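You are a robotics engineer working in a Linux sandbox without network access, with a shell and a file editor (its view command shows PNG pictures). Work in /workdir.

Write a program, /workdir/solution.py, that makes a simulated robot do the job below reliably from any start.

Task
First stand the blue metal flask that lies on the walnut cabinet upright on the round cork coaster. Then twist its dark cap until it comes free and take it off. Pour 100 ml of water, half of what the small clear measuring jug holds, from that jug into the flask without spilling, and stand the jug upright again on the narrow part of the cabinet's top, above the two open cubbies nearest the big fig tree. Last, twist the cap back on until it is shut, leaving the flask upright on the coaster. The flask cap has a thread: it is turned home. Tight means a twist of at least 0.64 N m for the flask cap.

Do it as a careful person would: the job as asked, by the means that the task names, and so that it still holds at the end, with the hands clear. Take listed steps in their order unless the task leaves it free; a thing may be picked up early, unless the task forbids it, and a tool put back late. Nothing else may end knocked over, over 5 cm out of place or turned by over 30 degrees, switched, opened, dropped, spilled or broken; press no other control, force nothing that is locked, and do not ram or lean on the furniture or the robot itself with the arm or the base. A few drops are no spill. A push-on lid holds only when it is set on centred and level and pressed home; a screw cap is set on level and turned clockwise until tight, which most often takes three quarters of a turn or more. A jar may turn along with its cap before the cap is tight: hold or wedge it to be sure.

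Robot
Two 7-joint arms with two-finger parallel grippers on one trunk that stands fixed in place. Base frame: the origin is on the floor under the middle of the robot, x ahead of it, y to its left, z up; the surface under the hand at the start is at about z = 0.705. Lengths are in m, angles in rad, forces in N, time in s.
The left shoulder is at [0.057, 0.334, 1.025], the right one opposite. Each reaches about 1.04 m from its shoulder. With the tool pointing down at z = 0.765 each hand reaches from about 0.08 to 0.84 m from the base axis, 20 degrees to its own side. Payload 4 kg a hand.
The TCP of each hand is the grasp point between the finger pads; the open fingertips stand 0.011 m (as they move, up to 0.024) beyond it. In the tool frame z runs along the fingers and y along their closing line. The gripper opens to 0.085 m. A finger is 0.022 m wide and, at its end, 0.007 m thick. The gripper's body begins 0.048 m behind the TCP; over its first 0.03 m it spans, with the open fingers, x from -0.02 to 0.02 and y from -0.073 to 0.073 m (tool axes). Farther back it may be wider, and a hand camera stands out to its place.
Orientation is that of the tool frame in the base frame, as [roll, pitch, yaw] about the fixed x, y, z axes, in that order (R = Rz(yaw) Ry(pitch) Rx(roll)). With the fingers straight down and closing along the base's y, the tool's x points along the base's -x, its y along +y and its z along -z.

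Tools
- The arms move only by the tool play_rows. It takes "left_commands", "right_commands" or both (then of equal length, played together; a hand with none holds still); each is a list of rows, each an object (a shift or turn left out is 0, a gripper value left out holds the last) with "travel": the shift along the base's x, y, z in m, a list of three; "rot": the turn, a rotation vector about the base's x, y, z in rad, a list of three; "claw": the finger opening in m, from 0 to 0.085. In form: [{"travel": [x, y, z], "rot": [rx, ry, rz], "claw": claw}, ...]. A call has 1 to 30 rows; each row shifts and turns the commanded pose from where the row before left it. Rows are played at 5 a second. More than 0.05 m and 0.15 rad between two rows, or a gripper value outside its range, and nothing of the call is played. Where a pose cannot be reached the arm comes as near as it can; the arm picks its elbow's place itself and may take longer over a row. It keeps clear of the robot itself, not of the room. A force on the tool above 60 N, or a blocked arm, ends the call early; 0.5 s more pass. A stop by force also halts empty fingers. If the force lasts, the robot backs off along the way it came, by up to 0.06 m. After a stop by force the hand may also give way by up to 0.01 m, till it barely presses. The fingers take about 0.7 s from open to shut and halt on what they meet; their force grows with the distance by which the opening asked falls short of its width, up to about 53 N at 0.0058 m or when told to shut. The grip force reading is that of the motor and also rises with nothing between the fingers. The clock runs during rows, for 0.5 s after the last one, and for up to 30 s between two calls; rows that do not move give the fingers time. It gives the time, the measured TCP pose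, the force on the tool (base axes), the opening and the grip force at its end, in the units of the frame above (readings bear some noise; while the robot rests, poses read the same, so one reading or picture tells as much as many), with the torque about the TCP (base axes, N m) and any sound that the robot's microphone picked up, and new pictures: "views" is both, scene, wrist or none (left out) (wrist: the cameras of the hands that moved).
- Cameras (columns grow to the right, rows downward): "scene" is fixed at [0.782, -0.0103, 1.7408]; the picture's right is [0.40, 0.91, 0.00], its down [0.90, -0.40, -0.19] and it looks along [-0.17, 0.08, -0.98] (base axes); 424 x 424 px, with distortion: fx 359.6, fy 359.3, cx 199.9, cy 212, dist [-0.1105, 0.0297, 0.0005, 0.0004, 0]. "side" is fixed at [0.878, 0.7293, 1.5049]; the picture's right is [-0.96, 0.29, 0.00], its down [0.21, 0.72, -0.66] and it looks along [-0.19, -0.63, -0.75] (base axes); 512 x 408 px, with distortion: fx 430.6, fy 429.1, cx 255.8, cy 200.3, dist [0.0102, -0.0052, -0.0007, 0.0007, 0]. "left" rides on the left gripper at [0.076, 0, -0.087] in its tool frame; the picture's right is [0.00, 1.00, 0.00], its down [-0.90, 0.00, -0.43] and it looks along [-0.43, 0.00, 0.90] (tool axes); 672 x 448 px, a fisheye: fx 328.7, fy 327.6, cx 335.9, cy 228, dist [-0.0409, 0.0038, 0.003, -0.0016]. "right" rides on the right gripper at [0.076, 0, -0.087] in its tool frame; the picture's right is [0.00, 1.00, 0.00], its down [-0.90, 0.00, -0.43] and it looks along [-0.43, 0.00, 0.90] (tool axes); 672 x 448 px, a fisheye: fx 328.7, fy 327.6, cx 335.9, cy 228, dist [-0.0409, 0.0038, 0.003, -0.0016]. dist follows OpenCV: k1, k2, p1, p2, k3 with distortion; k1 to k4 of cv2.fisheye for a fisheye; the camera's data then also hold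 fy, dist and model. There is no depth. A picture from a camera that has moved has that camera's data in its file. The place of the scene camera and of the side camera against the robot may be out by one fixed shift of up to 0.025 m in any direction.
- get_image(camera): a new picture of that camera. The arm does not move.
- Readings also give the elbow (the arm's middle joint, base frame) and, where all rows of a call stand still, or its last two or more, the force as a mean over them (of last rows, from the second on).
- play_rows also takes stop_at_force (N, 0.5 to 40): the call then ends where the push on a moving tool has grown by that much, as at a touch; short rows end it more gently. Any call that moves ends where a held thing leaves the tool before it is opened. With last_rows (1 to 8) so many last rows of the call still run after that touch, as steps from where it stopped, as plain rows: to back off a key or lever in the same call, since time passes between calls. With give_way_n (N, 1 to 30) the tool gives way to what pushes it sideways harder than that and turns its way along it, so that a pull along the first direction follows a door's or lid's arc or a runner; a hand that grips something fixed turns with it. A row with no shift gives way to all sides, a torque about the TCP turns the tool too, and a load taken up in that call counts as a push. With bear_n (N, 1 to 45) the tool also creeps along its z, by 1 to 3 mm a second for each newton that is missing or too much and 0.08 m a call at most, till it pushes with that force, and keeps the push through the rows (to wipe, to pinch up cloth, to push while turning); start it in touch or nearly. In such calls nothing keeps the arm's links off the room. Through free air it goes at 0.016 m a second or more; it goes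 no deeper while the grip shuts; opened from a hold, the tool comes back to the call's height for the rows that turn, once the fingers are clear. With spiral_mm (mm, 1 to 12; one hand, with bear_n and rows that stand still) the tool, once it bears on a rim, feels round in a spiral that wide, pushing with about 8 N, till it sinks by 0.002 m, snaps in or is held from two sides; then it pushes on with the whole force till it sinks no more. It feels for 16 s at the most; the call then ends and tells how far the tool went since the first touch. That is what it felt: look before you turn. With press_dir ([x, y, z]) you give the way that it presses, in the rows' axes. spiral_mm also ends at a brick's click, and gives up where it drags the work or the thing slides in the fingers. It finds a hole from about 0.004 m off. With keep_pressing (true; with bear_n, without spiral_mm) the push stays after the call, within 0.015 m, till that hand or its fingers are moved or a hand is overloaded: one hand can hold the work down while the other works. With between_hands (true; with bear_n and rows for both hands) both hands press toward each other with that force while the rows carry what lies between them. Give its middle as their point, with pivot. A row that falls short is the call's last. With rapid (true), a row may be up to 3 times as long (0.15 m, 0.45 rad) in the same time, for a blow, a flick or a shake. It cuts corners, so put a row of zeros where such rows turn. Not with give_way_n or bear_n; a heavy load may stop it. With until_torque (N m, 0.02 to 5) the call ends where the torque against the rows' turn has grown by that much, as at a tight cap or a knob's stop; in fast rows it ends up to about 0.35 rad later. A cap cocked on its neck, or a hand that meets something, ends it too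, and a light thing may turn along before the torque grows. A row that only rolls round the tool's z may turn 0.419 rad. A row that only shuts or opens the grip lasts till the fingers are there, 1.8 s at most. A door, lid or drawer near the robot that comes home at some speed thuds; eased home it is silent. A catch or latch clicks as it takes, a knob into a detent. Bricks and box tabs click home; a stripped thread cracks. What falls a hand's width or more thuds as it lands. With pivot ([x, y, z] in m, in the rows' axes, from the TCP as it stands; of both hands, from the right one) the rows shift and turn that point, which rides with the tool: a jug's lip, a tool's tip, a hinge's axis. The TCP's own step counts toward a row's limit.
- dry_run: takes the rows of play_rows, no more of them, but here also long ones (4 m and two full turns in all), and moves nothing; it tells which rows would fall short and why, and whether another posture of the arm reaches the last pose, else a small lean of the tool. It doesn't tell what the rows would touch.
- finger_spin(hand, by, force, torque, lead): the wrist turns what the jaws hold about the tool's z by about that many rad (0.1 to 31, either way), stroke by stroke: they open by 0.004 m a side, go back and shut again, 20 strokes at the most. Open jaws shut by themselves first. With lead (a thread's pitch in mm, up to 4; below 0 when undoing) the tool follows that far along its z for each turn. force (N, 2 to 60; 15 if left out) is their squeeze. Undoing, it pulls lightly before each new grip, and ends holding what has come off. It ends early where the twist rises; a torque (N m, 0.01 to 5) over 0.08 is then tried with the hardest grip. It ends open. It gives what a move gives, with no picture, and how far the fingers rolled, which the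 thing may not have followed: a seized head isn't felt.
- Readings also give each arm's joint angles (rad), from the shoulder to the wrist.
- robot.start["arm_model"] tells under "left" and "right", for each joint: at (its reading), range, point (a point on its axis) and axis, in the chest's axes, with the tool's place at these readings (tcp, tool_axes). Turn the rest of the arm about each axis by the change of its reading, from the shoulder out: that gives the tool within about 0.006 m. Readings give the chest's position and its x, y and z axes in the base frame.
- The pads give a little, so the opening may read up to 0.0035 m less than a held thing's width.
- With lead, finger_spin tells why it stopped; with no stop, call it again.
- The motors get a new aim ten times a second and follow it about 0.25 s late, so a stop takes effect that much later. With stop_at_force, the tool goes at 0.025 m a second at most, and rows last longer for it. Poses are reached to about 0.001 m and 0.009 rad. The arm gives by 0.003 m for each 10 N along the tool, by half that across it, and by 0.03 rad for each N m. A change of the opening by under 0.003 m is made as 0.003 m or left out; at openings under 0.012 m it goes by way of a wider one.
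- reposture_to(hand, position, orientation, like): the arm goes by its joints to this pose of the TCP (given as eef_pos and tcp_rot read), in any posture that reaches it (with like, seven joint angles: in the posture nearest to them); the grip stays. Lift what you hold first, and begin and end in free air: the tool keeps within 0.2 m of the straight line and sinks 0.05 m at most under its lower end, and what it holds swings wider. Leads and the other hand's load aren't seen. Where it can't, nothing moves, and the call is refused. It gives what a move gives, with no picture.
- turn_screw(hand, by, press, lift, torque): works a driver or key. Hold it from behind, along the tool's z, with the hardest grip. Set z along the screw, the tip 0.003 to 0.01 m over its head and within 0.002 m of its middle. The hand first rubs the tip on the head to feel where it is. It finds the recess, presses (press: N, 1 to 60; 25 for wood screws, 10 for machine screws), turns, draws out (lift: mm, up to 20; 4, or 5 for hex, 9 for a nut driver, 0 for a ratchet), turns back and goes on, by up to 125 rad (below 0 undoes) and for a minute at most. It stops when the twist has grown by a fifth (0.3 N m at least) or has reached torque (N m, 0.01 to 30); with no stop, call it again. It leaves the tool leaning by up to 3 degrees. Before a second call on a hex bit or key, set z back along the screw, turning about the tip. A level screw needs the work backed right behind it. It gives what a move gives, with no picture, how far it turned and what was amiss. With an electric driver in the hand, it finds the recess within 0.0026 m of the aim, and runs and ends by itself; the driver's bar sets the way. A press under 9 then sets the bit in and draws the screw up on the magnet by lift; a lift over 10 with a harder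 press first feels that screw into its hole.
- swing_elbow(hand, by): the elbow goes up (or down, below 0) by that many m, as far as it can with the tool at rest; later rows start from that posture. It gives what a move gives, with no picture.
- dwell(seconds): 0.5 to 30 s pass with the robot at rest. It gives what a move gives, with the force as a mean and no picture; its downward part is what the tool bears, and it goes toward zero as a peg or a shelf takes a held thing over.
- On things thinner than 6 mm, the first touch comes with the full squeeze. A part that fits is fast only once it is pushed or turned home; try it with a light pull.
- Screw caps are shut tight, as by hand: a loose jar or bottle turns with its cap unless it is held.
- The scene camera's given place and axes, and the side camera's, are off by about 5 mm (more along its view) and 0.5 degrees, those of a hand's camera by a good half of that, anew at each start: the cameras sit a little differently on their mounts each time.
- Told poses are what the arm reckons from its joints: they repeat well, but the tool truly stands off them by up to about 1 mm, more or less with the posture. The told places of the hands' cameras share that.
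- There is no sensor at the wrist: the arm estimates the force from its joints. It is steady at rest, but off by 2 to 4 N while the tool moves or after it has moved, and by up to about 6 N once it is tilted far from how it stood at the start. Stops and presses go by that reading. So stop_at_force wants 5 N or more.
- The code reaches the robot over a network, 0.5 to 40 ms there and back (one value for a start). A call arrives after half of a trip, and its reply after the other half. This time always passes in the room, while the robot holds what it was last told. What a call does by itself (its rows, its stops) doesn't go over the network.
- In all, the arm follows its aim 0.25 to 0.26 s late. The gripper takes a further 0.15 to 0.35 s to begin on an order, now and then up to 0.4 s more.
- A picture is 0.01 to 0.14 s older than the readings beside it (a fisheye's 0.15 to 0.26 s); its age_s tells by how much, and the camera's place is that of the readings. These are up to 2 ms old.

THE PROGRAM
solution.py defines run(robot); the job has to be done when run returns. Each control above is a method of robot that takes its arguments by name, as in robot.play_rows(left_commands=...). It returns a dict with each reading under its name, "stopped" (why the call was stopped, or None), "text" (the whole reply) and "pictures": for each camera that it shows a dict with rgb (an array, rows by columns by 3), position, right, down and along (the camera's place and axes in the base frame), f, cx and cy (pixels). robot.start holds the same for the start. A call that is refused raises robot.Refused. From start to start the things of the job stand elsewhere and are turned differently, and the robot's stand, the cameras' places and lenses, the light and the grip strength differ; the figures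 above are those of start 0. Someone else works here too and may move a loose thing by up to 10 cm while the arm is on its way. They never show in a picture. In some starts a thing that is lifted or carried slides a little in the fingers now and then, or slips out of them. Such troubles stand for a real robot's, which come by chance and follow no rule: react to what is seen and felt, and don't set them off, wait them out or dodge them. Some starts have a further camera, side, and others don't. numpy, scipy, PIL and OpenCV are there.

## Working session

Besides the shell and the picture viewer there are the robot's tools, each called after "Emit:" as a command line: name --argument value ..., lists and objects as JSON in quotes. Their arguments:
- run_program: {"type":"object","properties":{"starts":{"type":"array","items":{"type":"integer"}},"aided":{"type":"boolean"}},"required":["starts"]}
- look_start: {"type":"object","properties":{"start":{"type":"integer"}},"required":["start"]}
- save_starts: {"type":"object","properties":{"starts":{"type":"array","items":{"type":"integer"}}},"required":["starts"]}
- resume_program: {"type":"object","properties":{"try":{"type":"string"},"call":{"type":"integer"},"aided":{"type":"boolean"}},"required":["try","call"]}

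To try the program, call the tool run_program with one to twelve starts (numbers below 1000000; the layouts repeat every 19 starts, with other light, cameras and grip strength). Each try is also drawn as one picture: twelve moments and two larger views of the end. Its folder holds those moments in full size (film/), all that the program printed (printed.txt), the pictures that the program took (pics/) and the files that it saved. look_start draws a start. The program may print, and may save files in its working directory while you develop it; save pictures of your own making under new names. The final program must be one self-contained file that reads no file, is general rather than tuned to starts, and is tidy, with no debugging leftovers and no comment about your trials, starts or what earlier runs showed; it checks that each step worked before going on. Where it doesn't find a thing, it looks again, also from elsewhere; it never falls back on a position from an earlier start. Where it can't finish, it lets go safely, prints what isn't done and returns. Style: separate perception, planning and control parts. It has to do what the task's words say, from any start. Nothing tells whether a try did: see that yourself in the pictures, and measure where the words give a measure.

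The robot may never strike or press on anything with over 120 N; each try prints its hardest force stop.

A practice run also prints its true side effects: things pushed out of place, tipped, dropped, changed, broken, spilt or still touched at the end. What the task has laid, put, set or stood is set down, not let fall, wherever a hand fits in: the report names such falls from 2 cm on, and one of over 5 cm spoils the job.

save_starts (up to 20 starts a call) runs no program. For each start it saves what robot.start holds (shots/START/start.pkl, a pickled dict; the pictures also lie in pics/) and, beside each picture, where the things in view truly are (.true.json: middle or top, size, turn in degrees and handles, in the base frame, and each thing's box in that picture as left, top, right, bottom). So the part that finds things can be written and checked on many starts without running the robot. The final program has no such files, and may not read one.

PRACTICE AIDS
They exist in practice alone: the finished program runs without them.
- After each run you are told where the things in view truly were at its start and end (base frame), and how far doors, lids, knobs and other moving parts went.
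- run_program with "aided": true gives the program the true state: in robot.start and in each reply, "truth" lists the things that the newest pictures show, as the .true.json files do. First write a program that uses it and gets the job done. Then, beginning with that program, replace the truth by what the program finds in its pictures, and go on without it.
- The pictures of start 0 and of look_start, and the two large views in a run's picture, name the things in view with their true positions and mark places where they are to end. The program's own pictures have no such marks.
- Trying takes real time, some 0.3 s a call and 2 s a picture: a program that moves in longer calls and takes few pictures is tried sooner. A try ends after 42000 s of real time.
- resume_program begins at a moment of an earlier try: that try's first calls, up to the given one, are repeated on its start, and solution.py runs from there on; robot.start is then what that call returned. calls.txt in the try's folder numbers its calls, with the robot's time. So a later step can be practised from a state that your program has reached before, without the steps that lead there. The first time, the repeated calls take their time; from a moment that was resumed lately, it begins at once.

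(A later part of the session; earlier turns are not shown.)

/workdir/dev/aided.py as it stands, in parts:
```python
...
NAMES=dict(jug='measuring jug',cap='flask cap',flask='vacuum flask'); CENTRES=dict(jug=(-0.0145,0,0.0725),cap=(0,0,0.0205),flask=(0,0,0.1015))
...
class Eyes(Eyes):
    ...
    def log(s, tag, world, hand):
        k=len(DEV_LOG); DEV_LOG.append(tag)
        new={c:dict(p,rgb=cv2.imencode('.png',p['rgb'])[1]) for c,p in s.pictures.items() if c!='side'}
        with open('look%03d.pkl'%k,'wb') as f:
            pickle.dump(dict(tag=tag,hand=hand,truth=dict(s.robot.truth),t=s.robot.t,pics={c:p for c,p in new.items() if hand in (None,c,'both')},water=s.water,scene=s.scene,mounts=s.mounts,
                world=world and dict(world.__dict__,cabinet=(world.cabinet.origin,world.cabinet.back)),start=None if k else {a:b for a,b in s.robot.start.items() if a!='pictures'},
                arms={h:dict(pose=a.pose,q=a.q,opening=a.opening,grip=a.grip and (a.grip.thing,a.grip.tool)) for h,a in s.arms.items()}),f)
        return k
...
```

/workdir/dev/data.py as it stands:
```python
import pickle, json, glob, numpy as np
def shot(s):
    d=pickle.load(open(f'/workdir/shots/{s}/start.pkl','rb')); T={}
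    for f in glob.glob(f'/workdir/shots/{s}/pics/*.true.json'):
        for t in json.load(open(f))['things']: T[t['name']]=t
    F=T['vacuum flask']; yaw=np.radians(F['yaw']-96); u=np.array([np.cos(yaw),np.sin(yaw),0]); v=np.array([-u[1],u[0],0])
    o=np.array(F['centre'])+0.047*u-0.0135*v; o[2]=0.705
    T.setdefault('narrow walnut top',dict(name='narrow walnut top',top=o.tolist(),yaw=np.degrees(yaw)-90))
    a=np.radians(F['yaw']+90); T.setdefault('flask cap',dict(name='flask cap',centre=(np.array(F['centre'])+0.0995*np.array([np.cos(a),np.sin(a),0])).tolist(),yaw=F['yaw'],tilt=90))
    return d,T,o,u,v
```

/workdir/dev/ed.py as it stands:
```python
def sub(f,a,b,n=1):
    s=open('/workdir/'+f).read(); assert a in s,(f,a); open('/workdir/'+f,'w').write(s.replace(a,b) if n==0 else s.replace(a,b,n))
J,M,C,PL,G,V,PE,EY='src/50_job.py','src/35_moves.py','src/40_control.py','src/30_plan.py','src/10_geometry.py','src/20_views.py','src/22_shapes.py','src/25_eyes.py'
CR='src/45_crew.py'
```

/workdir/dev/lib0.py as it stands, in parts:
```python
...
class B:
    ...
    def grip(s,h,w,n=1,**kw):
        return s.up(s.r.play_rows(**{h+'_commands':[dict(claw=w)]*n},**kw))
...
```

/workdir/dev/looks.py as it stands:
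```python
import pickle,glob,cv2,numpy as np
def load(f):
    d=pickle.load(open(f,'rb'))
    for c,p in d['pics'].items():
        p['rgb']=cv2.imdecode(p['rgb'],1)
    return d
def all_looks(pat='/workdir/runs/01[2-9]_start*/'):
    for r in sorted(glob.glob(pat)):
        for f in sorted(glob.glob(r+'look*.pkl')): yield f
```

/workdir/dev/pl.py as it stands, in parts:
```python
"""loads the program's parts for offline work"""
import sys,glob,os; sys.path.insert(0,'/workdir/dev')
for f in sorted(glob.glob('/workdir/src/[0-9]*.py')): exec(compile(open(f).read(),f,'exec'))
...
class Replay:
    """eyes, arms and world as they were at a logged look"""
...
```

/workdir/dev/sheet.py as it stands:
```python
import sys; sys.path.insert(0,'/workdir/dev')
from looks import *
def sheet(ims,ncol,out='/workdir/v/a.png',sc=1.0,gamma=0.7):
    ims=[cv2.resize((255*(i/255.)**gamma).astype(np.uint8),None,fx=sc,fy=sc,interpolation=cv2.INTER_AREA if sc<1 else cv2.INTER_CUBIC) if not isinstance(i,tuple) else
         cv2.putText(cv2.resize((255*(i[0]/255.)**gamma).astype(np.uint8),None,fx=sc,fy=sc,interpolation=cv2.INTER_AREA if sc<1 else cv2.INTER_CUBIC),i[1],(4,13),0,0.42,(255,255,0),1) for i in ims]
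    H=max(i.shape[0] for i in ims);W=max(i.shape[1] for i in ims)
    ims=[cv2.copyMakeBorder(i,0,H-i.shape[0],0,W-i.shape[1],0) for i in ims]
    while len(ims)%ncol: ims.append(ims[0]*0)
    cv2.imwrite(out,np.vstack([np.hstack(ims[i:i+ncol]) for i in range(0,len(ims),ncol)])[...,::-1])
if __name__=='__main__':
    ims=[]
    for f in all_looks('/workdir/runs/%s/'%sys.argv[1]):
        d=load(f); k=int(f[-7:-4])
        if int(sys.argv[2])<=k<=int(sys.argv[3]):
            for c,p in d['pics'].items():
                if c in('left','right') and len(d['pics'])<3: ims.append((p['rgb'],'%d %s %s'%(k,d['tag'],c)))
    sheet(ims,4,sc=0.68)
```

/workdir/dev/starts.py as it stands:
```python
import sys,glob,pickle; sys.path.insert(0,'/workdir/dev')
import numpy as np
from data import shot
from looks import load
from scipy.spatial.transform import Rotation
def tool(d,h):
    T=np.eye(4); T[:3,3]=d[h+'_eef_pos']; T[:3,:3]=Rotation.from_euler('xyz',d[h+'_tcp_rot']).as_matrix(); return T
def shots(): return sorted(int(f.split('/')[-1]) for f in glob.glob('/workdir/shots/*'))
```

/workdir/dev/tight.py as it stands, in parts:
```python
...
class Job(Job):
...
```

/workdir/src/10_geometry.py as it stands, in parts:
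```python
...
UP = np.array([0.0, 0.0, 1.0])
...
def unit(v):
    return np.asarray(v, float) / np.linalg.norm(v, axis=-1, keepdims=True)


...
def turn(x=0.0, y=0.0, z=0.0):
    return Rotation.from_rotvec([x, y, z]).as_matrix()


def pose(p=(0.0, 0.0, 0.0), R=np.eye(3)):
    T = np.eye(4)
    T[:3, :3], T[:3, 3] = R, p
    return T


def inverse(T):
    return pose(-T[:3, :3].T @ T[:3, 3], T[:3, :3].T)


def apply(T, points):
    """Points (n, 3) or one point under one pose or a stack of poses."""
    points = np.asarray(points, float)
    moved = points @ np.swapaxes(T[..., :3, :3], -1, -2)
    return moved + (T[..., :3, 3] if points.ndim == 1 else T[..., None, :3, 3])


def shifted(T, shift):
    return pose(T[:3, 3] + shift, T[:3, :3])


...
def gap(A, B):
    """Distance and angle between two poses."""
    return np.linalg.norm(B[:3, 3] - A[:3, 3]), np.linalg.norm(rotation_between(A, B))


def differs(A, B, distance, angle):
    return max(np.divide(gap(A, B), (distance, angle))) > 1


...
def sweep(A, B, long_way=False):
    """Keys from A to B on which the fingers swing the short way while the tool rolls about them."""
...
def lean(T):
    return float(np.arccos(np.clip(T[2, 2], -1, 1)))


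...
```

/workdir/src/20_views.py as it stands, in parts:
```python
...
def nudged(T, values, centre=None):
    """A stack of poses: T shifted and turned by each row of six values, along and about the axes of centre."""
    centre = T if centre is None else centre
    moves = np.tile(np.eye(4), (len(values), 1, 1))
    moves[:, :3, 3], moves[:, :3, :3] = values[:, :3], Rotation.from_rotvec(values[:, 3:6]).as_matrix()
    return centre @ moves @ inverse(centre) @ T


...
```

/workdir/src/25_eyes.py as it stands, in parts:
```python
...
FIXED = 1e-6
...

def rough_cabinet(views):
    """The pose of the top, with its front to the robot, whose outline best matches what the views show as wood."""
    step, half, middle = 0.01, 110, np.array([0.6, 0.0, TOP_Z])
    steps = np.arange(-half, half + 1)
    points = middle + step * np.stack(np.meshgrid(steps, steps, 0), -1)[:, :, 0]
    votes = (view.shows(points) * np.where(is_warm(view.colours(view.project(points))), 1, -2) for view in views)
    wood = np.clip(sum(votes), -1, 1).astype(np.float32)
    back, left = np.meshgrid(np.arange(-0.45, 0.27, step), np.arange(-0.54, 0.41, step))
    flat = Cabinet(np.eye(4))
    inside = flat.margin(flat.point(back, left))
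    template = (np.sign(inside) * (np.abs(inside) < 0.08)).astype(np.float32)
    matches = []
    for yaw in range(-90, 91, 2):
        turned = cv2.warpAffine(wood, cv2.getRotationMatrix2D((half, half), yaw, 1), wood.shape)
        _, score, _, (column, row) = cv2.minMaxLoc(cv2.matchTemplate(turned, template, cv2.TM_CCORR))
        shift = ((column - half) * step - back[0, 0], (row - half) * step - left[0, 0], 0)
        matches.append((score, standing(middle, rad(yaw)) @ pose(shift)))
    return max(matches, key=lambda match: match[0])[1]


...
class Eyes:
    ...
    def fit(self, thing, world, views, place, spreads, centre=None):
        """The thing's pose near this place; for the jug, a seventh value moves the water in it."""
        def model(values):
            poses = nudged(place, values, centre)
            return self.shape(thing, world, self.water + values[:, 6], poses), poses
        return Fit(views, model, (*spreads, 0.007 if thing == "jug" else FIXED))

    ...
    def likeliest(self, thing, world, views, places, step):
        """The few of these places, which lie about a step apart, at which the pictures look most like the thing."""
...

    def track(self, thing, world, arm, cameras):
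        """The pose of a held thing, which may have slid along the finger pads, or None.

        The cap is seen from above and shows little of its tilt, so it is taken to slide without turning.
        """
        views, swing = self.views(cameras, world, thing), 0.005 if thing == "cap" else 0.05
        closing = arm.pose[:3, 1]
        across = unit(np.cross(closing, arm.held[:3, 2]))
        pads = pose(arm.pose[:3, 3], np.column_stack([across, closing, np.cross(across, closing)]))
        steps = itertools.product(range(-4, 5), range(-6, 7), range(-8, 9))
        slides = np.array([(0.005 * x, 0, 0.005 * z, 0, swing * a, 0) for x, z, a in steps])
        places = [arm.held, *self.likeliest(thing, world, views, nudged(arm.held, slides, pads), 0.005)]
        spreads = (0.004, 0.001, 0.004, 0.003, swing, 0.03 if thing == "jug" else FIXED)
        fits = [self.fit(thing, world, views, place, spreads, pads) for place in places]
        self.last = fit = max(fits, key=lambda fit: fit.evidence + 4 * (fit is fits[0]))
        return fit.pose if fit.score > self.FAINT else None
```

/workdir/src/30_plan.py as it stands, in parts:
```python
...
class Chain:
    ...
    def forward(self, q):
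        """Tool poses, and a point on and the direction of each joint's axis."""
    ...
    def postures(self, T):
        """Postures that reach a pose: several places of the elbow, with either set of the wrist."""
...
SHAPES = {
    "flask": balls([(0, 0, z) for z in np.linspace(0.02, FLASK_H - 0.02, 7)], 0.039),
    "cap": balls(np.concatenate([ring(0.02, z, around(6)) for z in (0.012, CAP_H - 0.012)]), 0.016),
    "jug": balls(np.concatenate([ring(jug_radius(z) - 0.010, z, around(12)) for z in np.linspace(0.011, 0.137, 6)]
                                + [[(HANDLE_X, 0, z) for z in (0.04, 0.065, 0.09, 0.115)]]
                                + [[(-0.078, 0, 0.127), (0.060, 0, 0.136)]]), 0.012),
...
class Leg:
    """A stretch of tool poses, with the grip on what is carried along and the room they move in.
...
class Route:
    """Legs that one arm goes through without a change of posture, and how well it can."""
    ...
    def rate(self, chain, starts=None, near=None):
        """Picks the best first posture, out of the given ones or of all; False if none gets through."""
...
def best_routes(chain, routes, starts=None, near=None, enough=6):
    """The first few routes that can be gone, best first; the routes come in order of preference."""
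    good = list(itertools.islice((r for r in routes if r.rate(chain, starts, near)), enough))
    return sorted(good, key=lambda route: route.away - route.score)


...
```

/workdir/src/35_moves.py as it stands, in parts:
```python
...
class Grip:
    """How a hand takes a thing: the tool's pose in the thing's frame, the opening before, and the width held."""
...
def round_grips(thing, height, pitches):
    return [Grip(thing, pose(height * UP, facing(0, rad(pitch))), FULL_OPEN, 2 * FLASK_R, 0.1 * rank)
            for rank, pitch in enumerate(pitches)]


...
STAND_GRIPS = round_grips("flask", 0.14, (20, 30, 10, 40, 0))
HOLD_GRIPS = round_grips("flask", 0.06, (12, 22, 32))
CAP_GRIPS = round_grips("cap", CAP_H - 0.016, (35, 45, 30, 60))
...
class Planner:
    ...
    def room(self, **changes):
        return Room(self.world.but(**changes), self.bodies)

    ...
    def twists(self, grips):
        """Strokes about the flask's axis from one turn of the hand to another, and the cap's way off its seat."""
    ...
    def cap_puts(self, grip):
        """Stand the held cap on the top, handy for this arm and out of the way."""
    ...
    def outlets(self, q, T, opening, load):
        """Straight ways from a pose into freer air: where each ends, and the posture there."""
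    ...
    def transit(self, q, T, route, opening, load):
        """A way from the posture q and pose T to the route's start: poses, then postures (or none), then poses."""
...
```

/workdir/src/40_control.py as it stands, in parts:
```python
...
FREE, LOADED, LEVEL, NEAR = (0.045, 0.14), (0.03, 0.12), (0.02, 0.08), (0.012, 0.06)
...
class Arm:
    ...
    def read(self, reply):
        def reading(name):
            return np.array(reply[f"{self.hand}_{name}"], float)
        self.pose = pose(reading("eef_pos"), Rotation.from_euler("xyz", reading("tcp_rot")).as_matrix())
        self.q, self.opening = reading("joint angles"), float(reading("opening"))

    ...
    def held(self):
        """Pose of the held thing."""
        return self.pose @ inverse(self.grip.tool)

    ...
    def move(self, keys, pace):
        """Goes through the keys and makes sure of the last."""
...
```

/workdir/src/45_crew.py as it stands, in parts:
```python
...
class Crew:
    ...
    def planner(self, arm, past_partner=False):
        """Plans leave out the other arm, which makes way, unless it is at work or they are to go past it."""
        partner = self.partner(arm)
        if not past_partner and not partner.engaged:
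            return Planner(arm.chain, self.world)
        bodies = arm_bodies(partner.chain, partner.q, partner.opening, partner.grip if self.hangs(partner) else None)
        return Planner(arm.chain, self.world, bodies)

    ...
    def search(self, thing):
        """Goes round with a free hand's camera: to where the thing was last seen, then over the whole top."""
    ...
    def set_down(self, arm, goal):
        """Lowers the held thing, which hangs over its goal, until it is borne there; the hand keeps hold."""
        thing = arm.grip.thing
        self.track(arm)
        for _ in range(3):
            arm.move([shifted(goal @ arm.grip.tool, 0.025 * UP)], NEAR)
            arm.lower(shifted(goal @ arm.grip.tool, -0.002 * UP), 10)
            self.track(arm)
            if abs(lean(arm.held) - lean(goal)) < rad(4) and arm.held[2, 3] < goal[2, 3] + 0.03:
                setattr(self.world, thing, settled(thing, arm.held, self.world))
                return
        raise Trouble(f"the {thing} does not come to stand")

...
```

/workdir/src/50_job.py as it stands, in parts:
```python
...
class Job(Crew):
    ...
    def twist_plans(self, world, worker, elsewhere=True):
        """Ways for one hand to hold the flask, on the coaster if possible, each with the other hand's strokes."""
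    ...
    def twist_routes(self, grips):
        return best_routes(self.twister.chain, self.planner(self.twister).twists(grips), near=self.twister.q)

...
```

View /workdir/v/a.png

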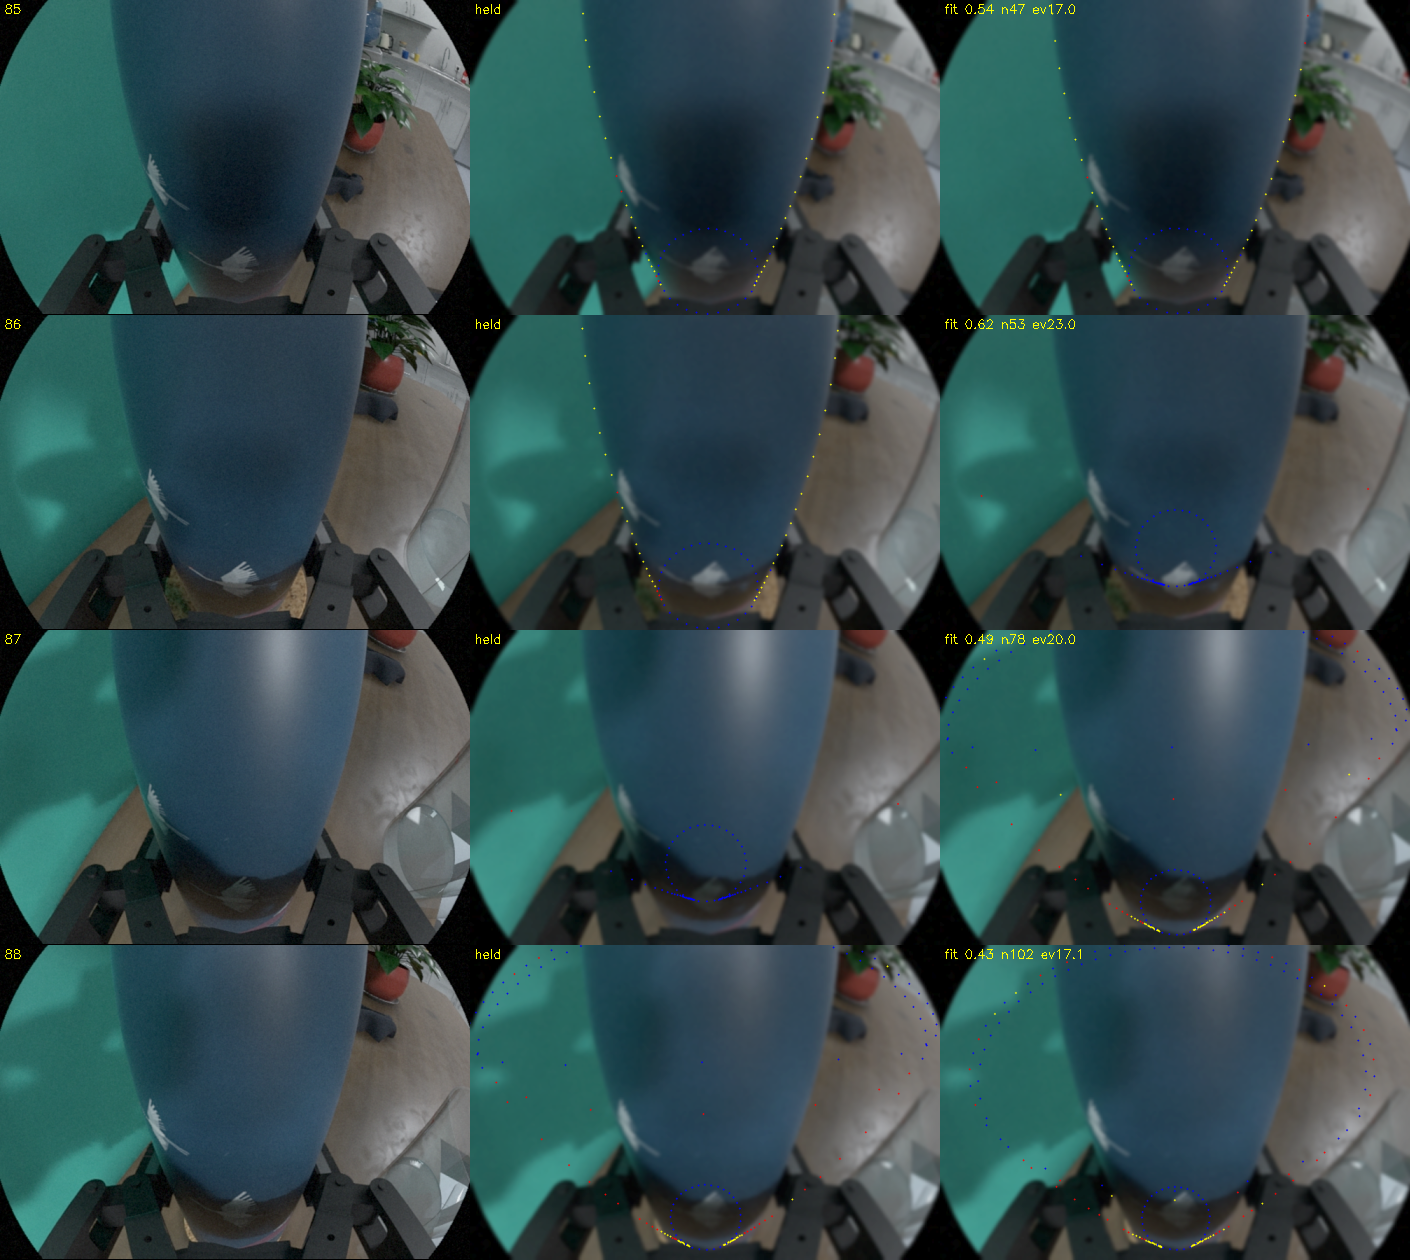

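```bash
cd /workdir && cat > dev/trk_stats.py <<'E'
import re,glob,sys,os,numpy as np,collections
S=collections.defaultdict(list)
for d in sorted(sum((glob.glob('runs/%s_*'%r) for r in sys.argv[1:]),[])):
    f=d+'/log.txt' if os.path.exists(d+'/log.txt') else d+'/printed.txt'
    for l in open(f):
        m=re.search(r'look(\d+) track (\w+) (\w+) (\w+) ([\d.]+) n(\d+) lean ([\d.]+) slide \[(.*?)\] a([\d.]+) ERR \[(.*?)\] dt(-?[\d.]+)( dy(-?\d+))?',l)
        if not m: continue
        e=np.array([*map(float,m[10].split(',')),float(m[11]),float(m[13] or 0)]); S[m[2]].append(e)
        if np.abs(e[:3]).max()>4 or np.abs(e[3:]).max()>3 or m[4]!='ok': print(d[5:],l.strip())
for k,v in S.items(): print(k,len(v),'median',np.median(np.abs(v),0),'p90',np.percentile(np.abs(v),90,0))
E
python3 dev/trk_stats.py 016 018 019 020; cat dev/t_trk.py
```

```text
016_start63 look41 track jug left NONE 0.32 n246 lean 0.2 slide [0, 0, 2] a1.7 ERR [0, 1, 0] dt0.2 dy-1 (6.7s)
016_start69 look34 track flask left ok 0.60 n54 lean 1.1 slide [-23, 1, 7] a1.1 ERR [-24, 0, 6] dt1.1 (3.8s)
016_start69 look35 track flask left ok 0.64 n50 lean 0.3 slide [0, 0, 0] a0.3 ERR [-24, -1, 6] dt-0.7 (3.8s)
018_start62 look24 track jug right ok 0.45 n175 lean 100.0 slide [-4, 0, 1] a2.0 ERR [-1, 1, 3] dt0.0 dy-10 (23.0s)
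018_start64 look27 track jug right ok 0.52 n225 lean 0.1 slide [0, 0, 6] a0.2 ERR [0, 0, 5] dt-0.9 dy2 (6.5s)
018_start64 look28 track jug right ok 0.35 n194 lean 99.9 slide [0, 0, -3] a0.8 ERR [0, 0, 0] dt-0.1 dy-8 (17.3s)
019_start58 look10 track jug right ok 0.47 n271 lean 0.2 slide [4, 1, 1] a0.5 ERR [0, 1, 0] dt-1.8 dy4 (5.4s)
020_start69 look86 track flask left ok 0.62 n53 lean 23.3 slide [-15, -2, 24] a23.4 ERR [-23, -2, 9] dt23.3 (3.8s)
020_start69 look87 track flask left ok 0.49 n78 lean 9.5 slide [-39, 0, 3] a9.3 ERR [-61, -3, 14] dt-14.5 (3.1s)
020_start69 look88 track flask left ok 0.43 n102 lean 0.2 slide [-8, 0, 3] a0.3 ERR [-69, -3, 18] dt-14.8 (3.4s)
flask 68 median [0.5 0.  0.5 0.4 0. ] p90 [2.  2.  1.  0.9 0. ]
cap 43 median [1.  0.  0.  0.2 0. ] p90 [1.  1.  1.  0.8 0. ]
jug 170 median [0.  1.  1.  0.5 1. ] p90 [1.  2.  2.  1.5 2. ]
from t_loc import *
CEN=dict(jug=(-0.0145,0,0.0725),cap=(0,0,0.0205),flask=(0,0,0.1015)); NM=dict(jug='measuring jug',cap='flask cap',flask='vacuum flask')
def terr(th,P,t,Tt):
    if P is None: return 'None'
    s='%s dt%.1f'%(np.round(1000*(apply(P,CEN[th])-np.array(t['centre']))@Tt[:3,:3]).astype(int).tolist(),np.degrees(lean(P))-t['tilt'])
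    return s+(' dy%.0f'%np.degrees(wrap(bearing(-P[:3,0])-rad(t['yaw']))) if th=='jug' else '')
if __name__=='__main__':
  want=sys.argv[1]
  for f in sorted(glob.glob('/workdir/runs/01[234]_start*/look*.pkl')):
    d=load(f)
    if d['tag']!='track '+want: continue
    e,W,T=setup(f,d); th=want; arm=e.arms[d['hand']]; t=T[NM[th]]
    if th=='flask': W.flask=None
    out='%s %s t%d blind %s'%(f[14:-4],d['hand'][0],t['tilt'],terr(th,arm.held,t,arm.pose))
    for cams in ([d['hand']],[h for h in HANDS if h in d['pics']]):
        t0=time.time(); e.track(th,W,arm,cams); r=e.last; out+=' | %s %.2f n%d e%s'%(terr(th,r.pose,t,arm.pose),r.score,r.count,(r.errors[[0,2,4]]*[1e3,1e3,57]).round(1).tolist())
    print(out,'%.1fs'%(time.time()-t0),flush=True)
```

```bash
cd /workdir && grep -n -B3 -A7 "look34 track" runs/016_start69/printed.txt | sed -E 's/ q\[[^]]*\]//; s/ M\[[^]]*\]//' | cut -c1-240; cat > /tmp/e2.py <<'E'
import sys; sys.path.insert(0,'/workdir/dev')
from ed import *
sub(M,'HOLD_GRIPS = round_grips("flask", 0.06, (12, 22, 32))','HOLD_GRIPS = round_grips("flask", 0.06, (12, 20))')
sub(EY,'''def rough_cabinet(views):''','''def clears_hand(thing, places, tool):
    """Whether a held thing at these places keeps out of the hand's camera and palm."""
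    front = apply(tool, [(0.095, 0, -0.085), (0.065, 0, -0.085), (0.02, 0, -0.048), (-0.02, 0, -0.048)])
    centres, radii = apply(places, SHAPES[thing][:, :3]), SHAPES[thing][:, 3:]
    return (np.linalg.norm(centres[..., None, :] - front, axis=-1) > radii - 0.007).all((-2, -1))


def rough_cabinet(views):''')
sub(EY,'''        places = [arm.held, *self.likeliest(thing, world, views, nudged(arm.held, slides, pads), 0.005)]
''','''        grid = nudged(arm.held, slides, pads)
        places = [arm.held, arm.pose @ inverse(arm.grip.unslid.tool),
                  *self.likeliest(thing, world, views, grid[clears_hand(thing, grid, arm.pose)], 0.005)]
''')
sub(EY,'''        self.last = fit = max(fits, key=lambda fit: fit.evidence + 4 * (fit is fits[0]))
''','''        self.fits = fits
        self.last = fit = max(fits, key=lambda fit: (clears_hand(thing, fit.pose, arm.pose), fit.evidence + 4 * (fit is fits[0])))
''')
E
python3 /tmp/e2.py; cat > dev/t_trk2.py <<'E'
"""tracking on logged looks, also with a made-up slide in the belief"""
from pl import *
import re
th=sys.argv[1]; part=int(sys.argv[2]); rnd=np.random.default_rng(part); jobs=[]
for run in sorted(sum((glob.glob('/workdir/runs/%s_*'%r) for r in sys.argv[3:]),[])):
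    f=run+'/log.txt' if os.path.exists(run+'/log.txt') else run+'/printed.txt'
    jobs+=[(run,int(k),h) for k,h in re.findall(r'look(\d+) track %s (\w+)'%th,open(f).read())]
for run,k,h in jobs[part::2]:
    r=Replay(run,k); a=r.arms[h]; w=r.world; t=r.T[NAMES[th]]; cams=[c for c in r.d['pics']]
    def err(P): return np.array([*(1000*(apply(P,CENTRES[th])-t['centre'])@a.pose[:3,:3]),np.degrees(lean(P))-t['tilt']]).round().astype(int)
    if np.abs(err(a.held)).max()>14: continue
    out='%s %d %s z%.2f'%(run[14:],k,h[0],a.grip.tool[2,3]); g=a.grip
    for trial in range(3):
        s=rnd.uniform(-1,1,3)*[0.02,0.01,0.25*(th!='cap')]*(trial>0)
        a.grip=Grip(th,g.tool@pose((s[0],0,s[1]),turn(y=s[2])),0.08,0.06)
        if not clears_hand(th,a.held,a.pose): continue
        r.eyes.track(th,w,a,cams); f=r.eyes.last; e=err(f.pose); bad=np.abs(e).max()>4
        rivals=[x.evidence for x in r.eyes.fits if differs(x.pose,f.pose,0.008,0.08)]
        out+=' | %s%s %.2f ev%.0f null%.0f rival%.0f'%('BAD ' if bad else '',e.tolist(),f.score,f.evidence,r.eyes.fits[0].evidence,max(rivals,default=-99))
    print(out,flush=True)
E
cd dev; for p in 0 1; do OMP_NUM_THREADS=1 python3 t_trk2.py flask $p 016 020 > /tmp/o$p.txt 2>&1 & done; wait; sort /tmp/o0.txt /tmp/o1.txt | grep -E "z0.0|BAD|Err" | cut -c1-220; sort /tmp/o0.txt /tmp/o1.txt | grep -vE "z0.0|BAD" | awk 'NR%5==0' | cut -c1-220
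```

```text
104-  #101 t245.0 play l n30 [0.6839, 0.2139, 1.0434] o0.0643 F[-4.9, -0.9, -9.1] | lag[0, 2, -2] HELD flask d[0, 1, 0] dt0 | flask[0.685, 0.213, 1.085] y-85 t0
105-  #102 t250.6 play l n25 [0.6765, 0.6978, 1.0433] o0.0643 F[-5.0, -0.4, -6.3] | lag[0, 3, -2] HELD flask d[0, 1, 1] dt0 | flask[0.678, 0.697, 1.085] y-77 t0
106-  #103 t251.5 play l n2 [0.6766, 0.6949, 1.0452] o0.0643 F[-5.2, 0.2, -6.5] | lag[0, 0, 0] HELD flask d[0, 1, 1] dt0 | flask[0.678, 0.694, 1.087] y-77 t0
107:  look34 track flask left ok 0.60 n54 lean 1.1 slide [-23, 1, 7] a1.1 ERR [-24, 0, 6] dt1.1 (3.8s)
108-  #106 t258.1 play l n21 [0.6751, 0.6942, 0.8196] o0.0643 F[-5.3, -0.5, -6.7] | lag[0, -2, -1] HELD flask d[24, 1, -6] dt0 | flask[0.677, 0.693, 0.861] y-77 t1
109-  #107 t259.0 play l n2 [0.6752, 0.6963, 0.8209] o0.0643 F[-5.4, -0.6, -7.0] | lag[0, 0, 0] HELD flask d[24, 1, -6] dt0 | flask[0.677, 0.695, 0.863] y-77 t1
110-  #108 t261.7 play l n11 [0.676, 0.6962, 0.7938] o0.0643 F[-5.1, -0.1, -6.6] | lag[1, 0, 0] HELD flask d[24, 1, -6] dt0 | flask[0.678, 0.695, 0.836] y-77 t1
111-  look35 track flask left ok 0.64 n50 lean 0.3 slide [0, 0, 0] a0.3 ERR [-24, -1, 6] dt-0.7 (3.8s)
112-  #111 t264.8 play l n1 [0.6753, 0.6963, 0.7941] o0.0852 F[-4.7, -0.5, -3.7] | lag[0, 0, 1] flask[0.678, 0.694, 0.813] y-78 t0
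113-  #112 t267.3 play l n10 [0.5805, 0.7209, 0.8177] o0.0852 F[-4.8, 1.3, -4.7] | lag[-1, 1, 1] flask[0.678, 0.694, 0.812] y-78 t0
114-  look36 locate flask left ok 0.67 n76 d0.26 at [0.679, 0.695, 0.711] moved [1, 0, 0] a0 ERR [1, 1, 0] a0 (1.8s)
016_start69 24 l z0.06 | [0, 0, 0, 0] 0.62 ev22 null22 rival23 | BAD [-12, 0, 3, 0] 0.64 ev23 null17 rival21 | BAD [16, 0, -3, 1] 0.57 ev19 null19 rival21
016_start69 25 l z0.06 | [0, 0, 1, -1] 0.47 ev13 null13 rival13 | BAD [28, 0, -6, 0] 0.53 ev15 null-2 rival13
016_start69 34 l z0.06 | BAD [-24, 0, 6, 1] 0.60 ev22 null18 rival18 | BAD [-25, 0, 6, 1] 0.61 ev22 null15 rival19 | BAD [6, 0, -2, 1] 0.52 ev16 null16 rival19
016_start69 59 l z0.06 | [0, 0, 1, 1] 0.50 ev15 null15 rival15 | BAD [15, 0, -3, 0] 0.48 ev13 null13 rival16 | BAD [-9, 0, 3, 2] 0.51 ev15 null15 rival17
016_start69 60 l z0.06 | [0, -1, 1, 0] 0.44 ev11 null11 rival12 | BAD [45, -1, -9, 1] 0.50 ev12 null4 rival11 | BAD [19, -1, -3, 1] 0.44 ev11 null-0 rival9
016_start69 67 l z0.06 | [0, 0, 0, 0] 0.46 ev12 null12 rival14 | BAD [-27, 0, 6, 0] 0.48 ev14 null6 rival13 | BAD [5, 0, -1, 1] 0.47 ev13 null13 rival14
016_start69 68 l z0.06 | [0, 0, 0, 1] 0.48 ev13 null13 rival14 | [1, 0, 0, 1] 0.49 ev14 null-7 rival13 | [-4, 0, 1, 1] 0.46 ev12 null12 rival13
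016_start69 69 l z0.06 | [1, 0, 0, 0] 0.45 ev11 null11 rival13 | BAD [7, 0, -1, 0] 0.45 ev11 null11 rival12 | BAD [-13, 0, 4, 1] 0.47 ev13 null-3 rival12
016_start69 70 l z0.06 | [1, 0, 1, 0] 0.44 ev11 null11 rival13 | BAD [9, 0, -1, -1] 0.45 ev11 null11 rival11 | BAD [-11, 0, 3, 0] 0.47 ev13 null13 rival11
016_start69 71 l z0.06 | [1, 0, 0, 0] 0.40 ev9 null9 rival10 | BAD [-21, 0, 5, 1] 0.41 ev10 null-1 rival8 | BAD [-10, 0, 2, 1] 0.44 ev11 null-4 rival10
016_start69 72 l z0.06 | [1, 0, 0, -1] 0.42 ev10 null10 rival12 | BAD [-18, 0, 4, -1] 0.45 ev11 null11 rival11
016_start69 73 l z0.06 | [1, 0, 0, -1] 0.44 ev11 null11 rival13 | BAD [-19, 0, 4, -1] 0.46 ev12 null1 rival12 | BAD [-17, 0, 4, 0] 0.45 ev12 null12 rival11
016_start69 74 l z0.06 | [1, 0, 0, -1] 0.43 ev10 null10 rival12 | BAD [-17, 0, 4, 0] 0.45 ev12 null5 rival11 | BAD [-7, 0, 2, -1] 0.43 ev11 null-5 rival8
016_start69 75 l z0.06 | [0, 0, 1, 0] 0.50 ev14 null14 rival15 | BAD [12, 0, -2, 1] 0.45 ev12 null12 rival15 | BAD [-24, 0, 6, 0] 0.52 ev16 null-0 rival15
020_start69 34 l z0.06 | [0, 0, 0, 0] 0.60 ev21 null21 rival23 | BAD [-18, 0, 4, 1] 0.62 ev22 null-2 rival21 | BAD [-12, 0, 3, 1] 0.61 ev22 null9 rival20
020_start69 35 l z0.06 | [0, -1, 1, -1] 0.45 ev11 null11 rival12 | BAD [6, -1, -1, 0] 0.43 ev11 null11 rival13 | BAD [26, -1, -5, 0] 0.48 ev13 null3 rival10
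020_start69 56 l z0.14 | [2, 0, 0, 0] 0.53 ev31 null31 rival15 | BAD [11, 0, 25, 18] 0.54 ev31 null9 rival31
020_start69 66 l z0.06 | [0, 0, 0, 1] 0.61 ev21 null21 rival19 | BAD [-7, 0, 1, 0] 0.57 ev18 null18 rival20
020_start69 67 l z0.06 | [0, 0, 1, 0] 0.40 ev9 null9 rival8 | BAD [-13, -1, 8, 7] 0.31 ev4 null4 rival7
020_start69 74 l z0.06 | [1, 0, 0, -1] 0.56 ev18 null18 rival18 | BAD [-9, 0, 2, 0] 0.59 ev20 null15 rival16 | BAD [-17, 0, 3, 0] 0.58 ev18 null-4 rival18
020_start69 75 l z0.06 | [0, -1, 0, 0] 0.53 ev16 null16 rival19
020_start69 79 l z0.06 | [0, 0, 0, 1] 0.62 ev21 null21 rival22 | BAD [-13, 0, 3, 0] 0.62 ev22 null-3 rival21 | BAD [-19, 0, 5, 1] 0.62 ev22 null15 rival19
020_start69 80 l z0.06 | [0, 0, 0, 0] 0.41 ev9 null9 rival11 | BAD [7, 0, -1, 0] 0.41 ev9 null-3 rival8
020_start69 85 l z0.06 | [0, -1, -1, 0] 0.54 ev17 null17 rival19 | BAD [-33, -1, 7, 1] 0.57 ev20 null12 rival18 | BAD [-18, -1, 4, 1] 0.58 ev19 null14 rival18
020_start69 86 l z0.06 | [0, -1, 1, 0] 0.55 ev17 null17 rival18 | BAD [-6, -1, 2, 0] 0.56 ev18 null-7 rival17 | [-4, -1, 2, 0] 0.54 ev16 null16 rival18
016_start58 17 l z0.14 | [0, 1, 1, -1] 0.82 ev67 null67 rival36 | [0, 1, 1, -1] 0.82 ev67 null-5 rival35 | [0, 1, 1, -1] 0.82 ev67 null53 rival38
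016_start60 13 l z0.14 | [0, 0, 1, 0] 0.70 ev52 null52 rival23 | [0, 0, 1, 0] 0.71 ev52 null21 rival22 | [0, 0, 1, 0] 0.70 ev51 null51 rival20
016_start63 18 l z0.14 | [-1, 1, 1, 0] 0.65 ev45 null45 rival14 | [-1, 1, 1, 0] 0.65 ev45 null45 rival12 | [-1, 1, 1, 0] 0.65 ev45 null-1 rival12
016_start69 17 l z0.14 | [1, 0, 0, -1] 0.71 ev52 null52 rival20 | [1, 0, 0, -1] 0.71 ev52 null18 rival19 | [1, 0, 0, -1] 0.71 ev52 null43 rival19
020_start58 23 l z0.14 | [-1, 2, 1, 0] 0.84 ev70 null70 rival36
020_start60 28 l z0.14 | [0, 0, 1, 0] 0.72 ev54 null54 rival23 | [0, 0, 1, 0] 0.73 ev54 null23 rival25 | [0, 0, 1, 0] 0.73 ev54 null54 rival23
020_start66 27 l z0.14 | [0, 0, 0, 0] 0.67 ev47 null47 rival17 | [0, 0, 0, 0] 0.67 ev47 null40 rival16 | [0, 0, 0, 0] 0.66 ev47 null47 rival13
020_start69 57 l z0.14 | [1, -1, 0, 0] 0.59 ev37 null37 rival19 | [1, -1, 0, 0] 0.59 ev38 null8 rival33 | [1, -1, 0, 0] 0.59 ev38 null21 rival33
```

```bash
cd /workdir && cat > /tmp/e3.py <<'E'
import sys; sys.path.insert(0,'/workdir/dev')
from ed import *
s=open('/workdir/'+EY).read(); i=s.index('    def track(self')
open('/workdir/'+EY,'w').write(s[:i]+'''    def track(self, thing, world, arm, cameras):
        """The pose of a held thing, which may have slid along the finger pads, or None.

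        The cap shows little of its tilt, and a flask that is held low shows neither end; these are not measured.
        """
        views, unslid = self.views(cameras, world, thing), arm.pose @ inverse(arm.grip.unslid.tool)
        swing = 0.005 if thing == "cap" else 0.05
        sink = FIXED if arm.grip.unslid in HOLD_GRIPS else 0.005
        closing = arm.pose[:3, 1]
        across = unit(np.cross(closing, arm.held[:3, 2]))
        pads = pose(arm.pose[:3, 3], np.column_stack([across, closing, np.cross(across, closing)]))
        steps = itertools.product(range(-4, 5), range(-6, 7), range(-8, 9))
        grid = nudged(arm.held, np.array([(0.005 * x, 0, sink * z, 0, swing * a, 0) for x, z, a in steps]), pads)
        slid = self.likeliest(thing, world, views, grid[clears_hand(thing, grid, arm.pose)], 0.005)
        spreads = (0.004, 0.001, 0.8 * sink, 0.003, swing, 0.03 if thing == "jug" else FIXED)
        fits = [self.fit(thing, world, views, place, spreads, pads) for place in (arm.held, unslid, *slid)]
        self.fits = fits
        self.last = fit = max(fits, key=lambda fit: (clears_hand(thing, fit.pose, arm.pose), fit.evidence + 4 * (fit is fits[0])))
        return fit.pose if fit.score > self.FAINT else None
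''')
sub(CR,"arm.move([shifted(goal @ arm.grip.tool, 0.025 * UP)], NEAR)","arm.move([shifted(goal @ arm.grip.tool, 0.035 * UP)], NEAR)")
E
python3 /tmp/e3.py; cat >> dev/pl.py <<'E'
def job_at(run,k,n=None):
    """a Job in the state of look k, with the arms as they were after call n"""
    import re
    r=Replay(run,k); j=Job.__new__(Job); j.arms,j.eyes,j.world=r.arms,r.eyes,r.world
    f=run+'/log.txt' if os.path.exists(run+'/log.txt') else run+'/printed.txt'
    for m in re.finditer(r'#(\d+) t\S+ \w+ (\w) n.*? o([\d.]+) .*? q(\[.*?\])',open(f).read()):
        if n and int(m[1])<=n:
            a=j.arms['left' if m[2]=='l' else 'right']; a.q=np.array(eval(m[4])); a.pose=a.chain.forward(a.q[None])[0][0]; a.opening=float(m[3])
    for a in j.arms.values(): a.aim=a.pose
    return j
E
cat > /tmp/t.py <<'E'
import sys; sys.path.insert(0,'/workdir/dev')
from pl import *
j=job_at('runs/020_start66',33,55); j.worker,j.twister=j.arms['right'],j.arms['left']; j.worker.engaged=j.worker.grip=HOLD_GRIPS[0]
R=j.twist_routes(CAP_GRIPS); print(len(R),[(np.degrees(r.yaws).round(),round(r.score,2)) for r in R]); t=j.twister; print(t.q,t.pose[:3,3])
for r in R: print(bool(j.planner(t,True).transit(t.q,t.aim,r,t.opening,None)))
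j.worker.engaged=j.worker.grip=None
P=j.twist_plans(j.world,j.worker); print([(p.postures[-1].round(2),round(p.score,2)) for p in P])
j=job_at('runs/020_start69',37,95); j.worker,j.twister=j.arms['left'],j.arms['right']; t=j.twister; j.worker.engaged=j.worker.grip=HOLD_GRIPS[0]
g=min(CAP_GRIPS,key=lambda g:gap(g.tool,t.grip.tool)[1]); t.grip=t.engaged=g
R=best_routes(t.chain,j.planner(t).cap_puts(g),near=t.q); print(len(R),[(r.goal[:3,3].round(2),round(r.score,2)) for r in R])
for r in R: print(bool(j.planner(t,True).transit(t.q,t.aim,r,t.opening,g)))
print(len(list(j.planner(t,True).outlets(t.q,t.aim,t.opening,g))))
E
python3 /tmp/t.py; sed -n '/STEP open_flask/,/#47/p' runs/020_start66/log.txt | sed -E 's/ F\[[^]]*\] M\[[^]]*\]//' | cut -c1-200 | head -12
```

```text
0 []
[-0.43  1.15 -0.53  0.86  2.37 -1.11 -1.38] [0.8098 0.2287 0.9785]
[(array([ 0.29,  1.77, -1.21,  0.69, -0.21, -1.13,  1.24]), np.float64(5.78)), (array([ 0.27,  1.72, -1.24,  0.7 , -0.4 , -1.09,  1.38]), np.float64(5.43)), (array([ 0.08,  1.75, -1.19,  0.96, -0.04, -0.96,  1.21]), np.float64(5.4)), (array([ 0.07,  1.69, -1.22,  0.96, -0.27, -0.9 ,  1.39]), np.float64(5.05))]
6 [(array([ 0.77, -0.12,  0.71]), np.float64(3.35)), (array([ 0.74, -0.16,  0.71]), np.float64(3.35)), (array([ 0.74, -0.16,  0.71]), np.float64(3.25)), (array([ 0.7 , -0.12,  0.71]), np.float64(3.25)), (array([ 0.77, -0.12,  0.71]), np.float64(3.24)), (array([ 0.81, -0.09,  0.71]), np.float64(3.25))]
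False
False
False
False
False
False
9
STEP open_flask worker right t81
  #45 t84.4 play l n8 [0.8091, 0.2296, 0.9776] o0.0851 q[-0.43, 1.15, -0.53, 0.86, 2.37, -1.11, -1.38] | lag[-1, 0, -1]
  REFUSED reposture_to it found no way there; nothing moved
  #46 t88.5 repo r n0 [0.7419, -0.0139, 1.0629] o0.0851 q[0.03, 1.16, 0.06, 0.74, 1.6, -1.56, 1.35] |
  REFUSED reposture_to it found no way there; nothing moved
  REFUSED reposture_to it found no way there; nothing moved
  REFUSED reposture_to it found no way there; nothing moved
  REFUSED reposture_to it found no way there; nothing moved
  REFUSED reposture_to it found no way there; nothing moved
  REFUSED reposture_to it found no way there; nothing moved
  REFUSED reposture_to it found no way there; nothing moved
  REFUSED reposture_to it found no way there; nothing moved
```

```bash
cd /workdir && cat > /tmp/t.py <<'E'
import sys; sys.path.insert(0,'/workdir/dev')
from pl import *
j=job_at('runs/020_start66',33,55); j.worker,j.twister=j.arms['right'],j.arms['left']; j.worker.engaged=j.worker.grip=HOLD_GRIPS[0]; t=j.twister
for d in (0,0.003,0.006,0.01,0.015,0.03,0.2):
    p=j.planner(t); p.bodies=p.bodies-[0,0,0,d]
    R=best_routes(t.chain,p.twists(CAP_GRIPS),near=t.q); print(d,len(R),[(np.degrees(r.yaws).round(),round(r.score,2)) for r in R[:2]])
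j=job_at('runs/020_start69',37,95); j.worker,j.twister=j.arms['left'],j.arms['right']; t=j.twister; j.worker.engaged=j.worker.grip=HOLD_GRIPS[0]
g=min(CAP_GRIPS,key=lambda g:gap(g.tool,t.grip.tool)[1]); t.grip=t.engaged=g
R=best_routes(t.chain,j.planner(t).cap_puts(g),near=t.q); p=j.planner(t,True); room=p.room()
for r in R[:3]:
    print(r.postures[0].round(2),t.q)
    for i,(A,a) in enumerate(p.outlets(t.q,t.aim,t.opening,g)):
        row=[]
        for B,b in p.outlets(r.postures[0],r.start,t.opening,g):
            whole=Route([Leg([t.aim,*sweep(A,B),r.start],room,t.opening,g,escape=True),*r.legs],r.cost)
            row.append('%.1f'%(whole.score-r.score) if whole.rate(t.chain,t.q) else ' -- ')
        print(i,*row)
E
python3 /tmp/t.py
```

```text
0 0 []
0.003 6 [(array([-35., -10.]), np.float64(1.94)), (array([-40.,  -5.]), np.float64(1.86))]
0.006 6 [(array([-40.,  -5.]), np.float64(1.94)), (array([-48.,   2.]), np.float64(1.71))]
0.01 6 [(array([-40.,  -5.]), np.float64(2.04)), (array([-48.,   2.]), np.float64(1.81))]
0.015 6 [(array([-40.,  -5.]), np.float64(2.16)), (array([-48.,   2.]), np.float64(1.93))]
0.03 6 [(array([-40.,  -5.]), np.float64(2.17)), (array([-48.,   2.]), np.float64(1.93))]
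0.2 6 [(array([-40.,  -5.]), np.float64(2.17)), (array([-48.,   2.]), np.float64(1.93))]
[-0.23  1.16 -1.    1.55  2.01  0.67 -1.42] [ 1.35  0.72  0.7   1.56  0.42  0.69 -1.45]
0  --  -3.9 -3.9 -3.9 -3.9 -3.9 -3.9 -3.9  --   -- 
1  --  -4.0 -3.9 -4.0 -3.9 -4.0 -3.9 -3.9 -3.9 -4.0
2 -4.1 -4.0 -4.0 -4.0 -4.0 -4.0 -4.0 -4.0 -4.0 -4.0
3  --  -4.0 -3.9 -4.0 -3.9 -4.0 -3.9 -4.0 -3.9 -4.0
4  --  -4.0 -4.0 -4.0 -3.9 -4.0 -3.9 -4.0 -3.9 -4.0
5  --  -4.0 -4.0 -4.0 -4.0 -4.0 -4.0 -4.0 -3.9 -4.0
6 -4.0 -4.0 -3.9 -3.9 -3.9 -3.9 -3.9 -3.9 -3.9 -3.9
7  --  -4.0 -3.9 -4.0 -4.0 -4.0 -3.9 -4.0 -3.9 -4.0
8  --  -3.9 -3.9 -3.9 -3.9 -3.9 -3.9 -3.9 -3.9 -3.9
[-0.1   0.92 -0.57  1.72  2.22  0.4  -1.95] [ 1.35  0.72  0.7   1.56  0.42  0.69 -1.45]
0  --  -3.9 -4.0 -4.0 -3.9 -3.9 -3.9 -4.0  --   -- 
1 -4.0 -3.9 -4.0 -4.0 -3.9 -3.9 -4.0 -4.0 -3.9 -4.0
2 -4.0 -4.0 -4.0 -4.0 -4.0 -4.0 -4.0 -4.0 -4.0 -4.0
3 -4.0 -3.9 -4.0 -4.0 -3.9 -3.9 -4.0 -4.0 -3.9 -4.0
4  --  -3.9 -4.0 -4.0 -3.9 -3.9 -4.0 -4.0 -3.9 -4.0
5  --  -4.0 -4.0 -4.0 -4.0 -4.0 -4.0 -4.0 -3.9 -4.0
6 -3.9 -3.9 -4.0 -4.0 -3.9 -3.9 -4.0 -4.0 -3.9 -3.9
7  --  -4.0 -4.1 -4.0 -3.9 -4.0 -4.0 -4.0  --  -4.0
8 -3.9 -3.9 -3.9 -4.0 -3.9 -3.9 -3.9 -4.0 -3.9 -3.9
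[ 0.04  0.88  0.    1.58  1.65 -0.5  -1.09] [ 1.35  0.72  0.7   1.56  0.42  0.69 -1.45]
0  --  -4.0 -4.0 -4.0 -4.0 -4.0 -4.0 -4.0  --   -- 
1 -4.0 -4.0 -4.0 -4.0 -4.0 -4.0 -4.0 -4.0 -4.0 -4.0
2 -4.0 -4.1 -4.1 -3.7 -4.0 -4.0 -4.0 -4.1 -4.0 -4.1
3  --  -4.0 -4.0 -4.0 -4.0 -4.0 -4.0 -4.0 -4.0 -4.0
4  --  -4.0 -4.0 -4.0 -4.0 -4.0 -4.0 -4.0 -4.0 -4.0
5  --  -4.0 -4.0 -4.1 -4.0 -4.0 -4.0 -4.0 -4.0 -4.0
6 -4.0 -4.0 -4.0 -4.0 -4.0 -4.0 -4.0 -4.0 -4.0 -4.0
7  --  -4.0 -4.0 -4.0 -4.0 -4.0 -4.0 -4.0  --  -4.0
8 -4.0 -4.0 -4.0 -4.0 -4.0 -4.0 -4.0 -4.0 -4.0 -4.0
```

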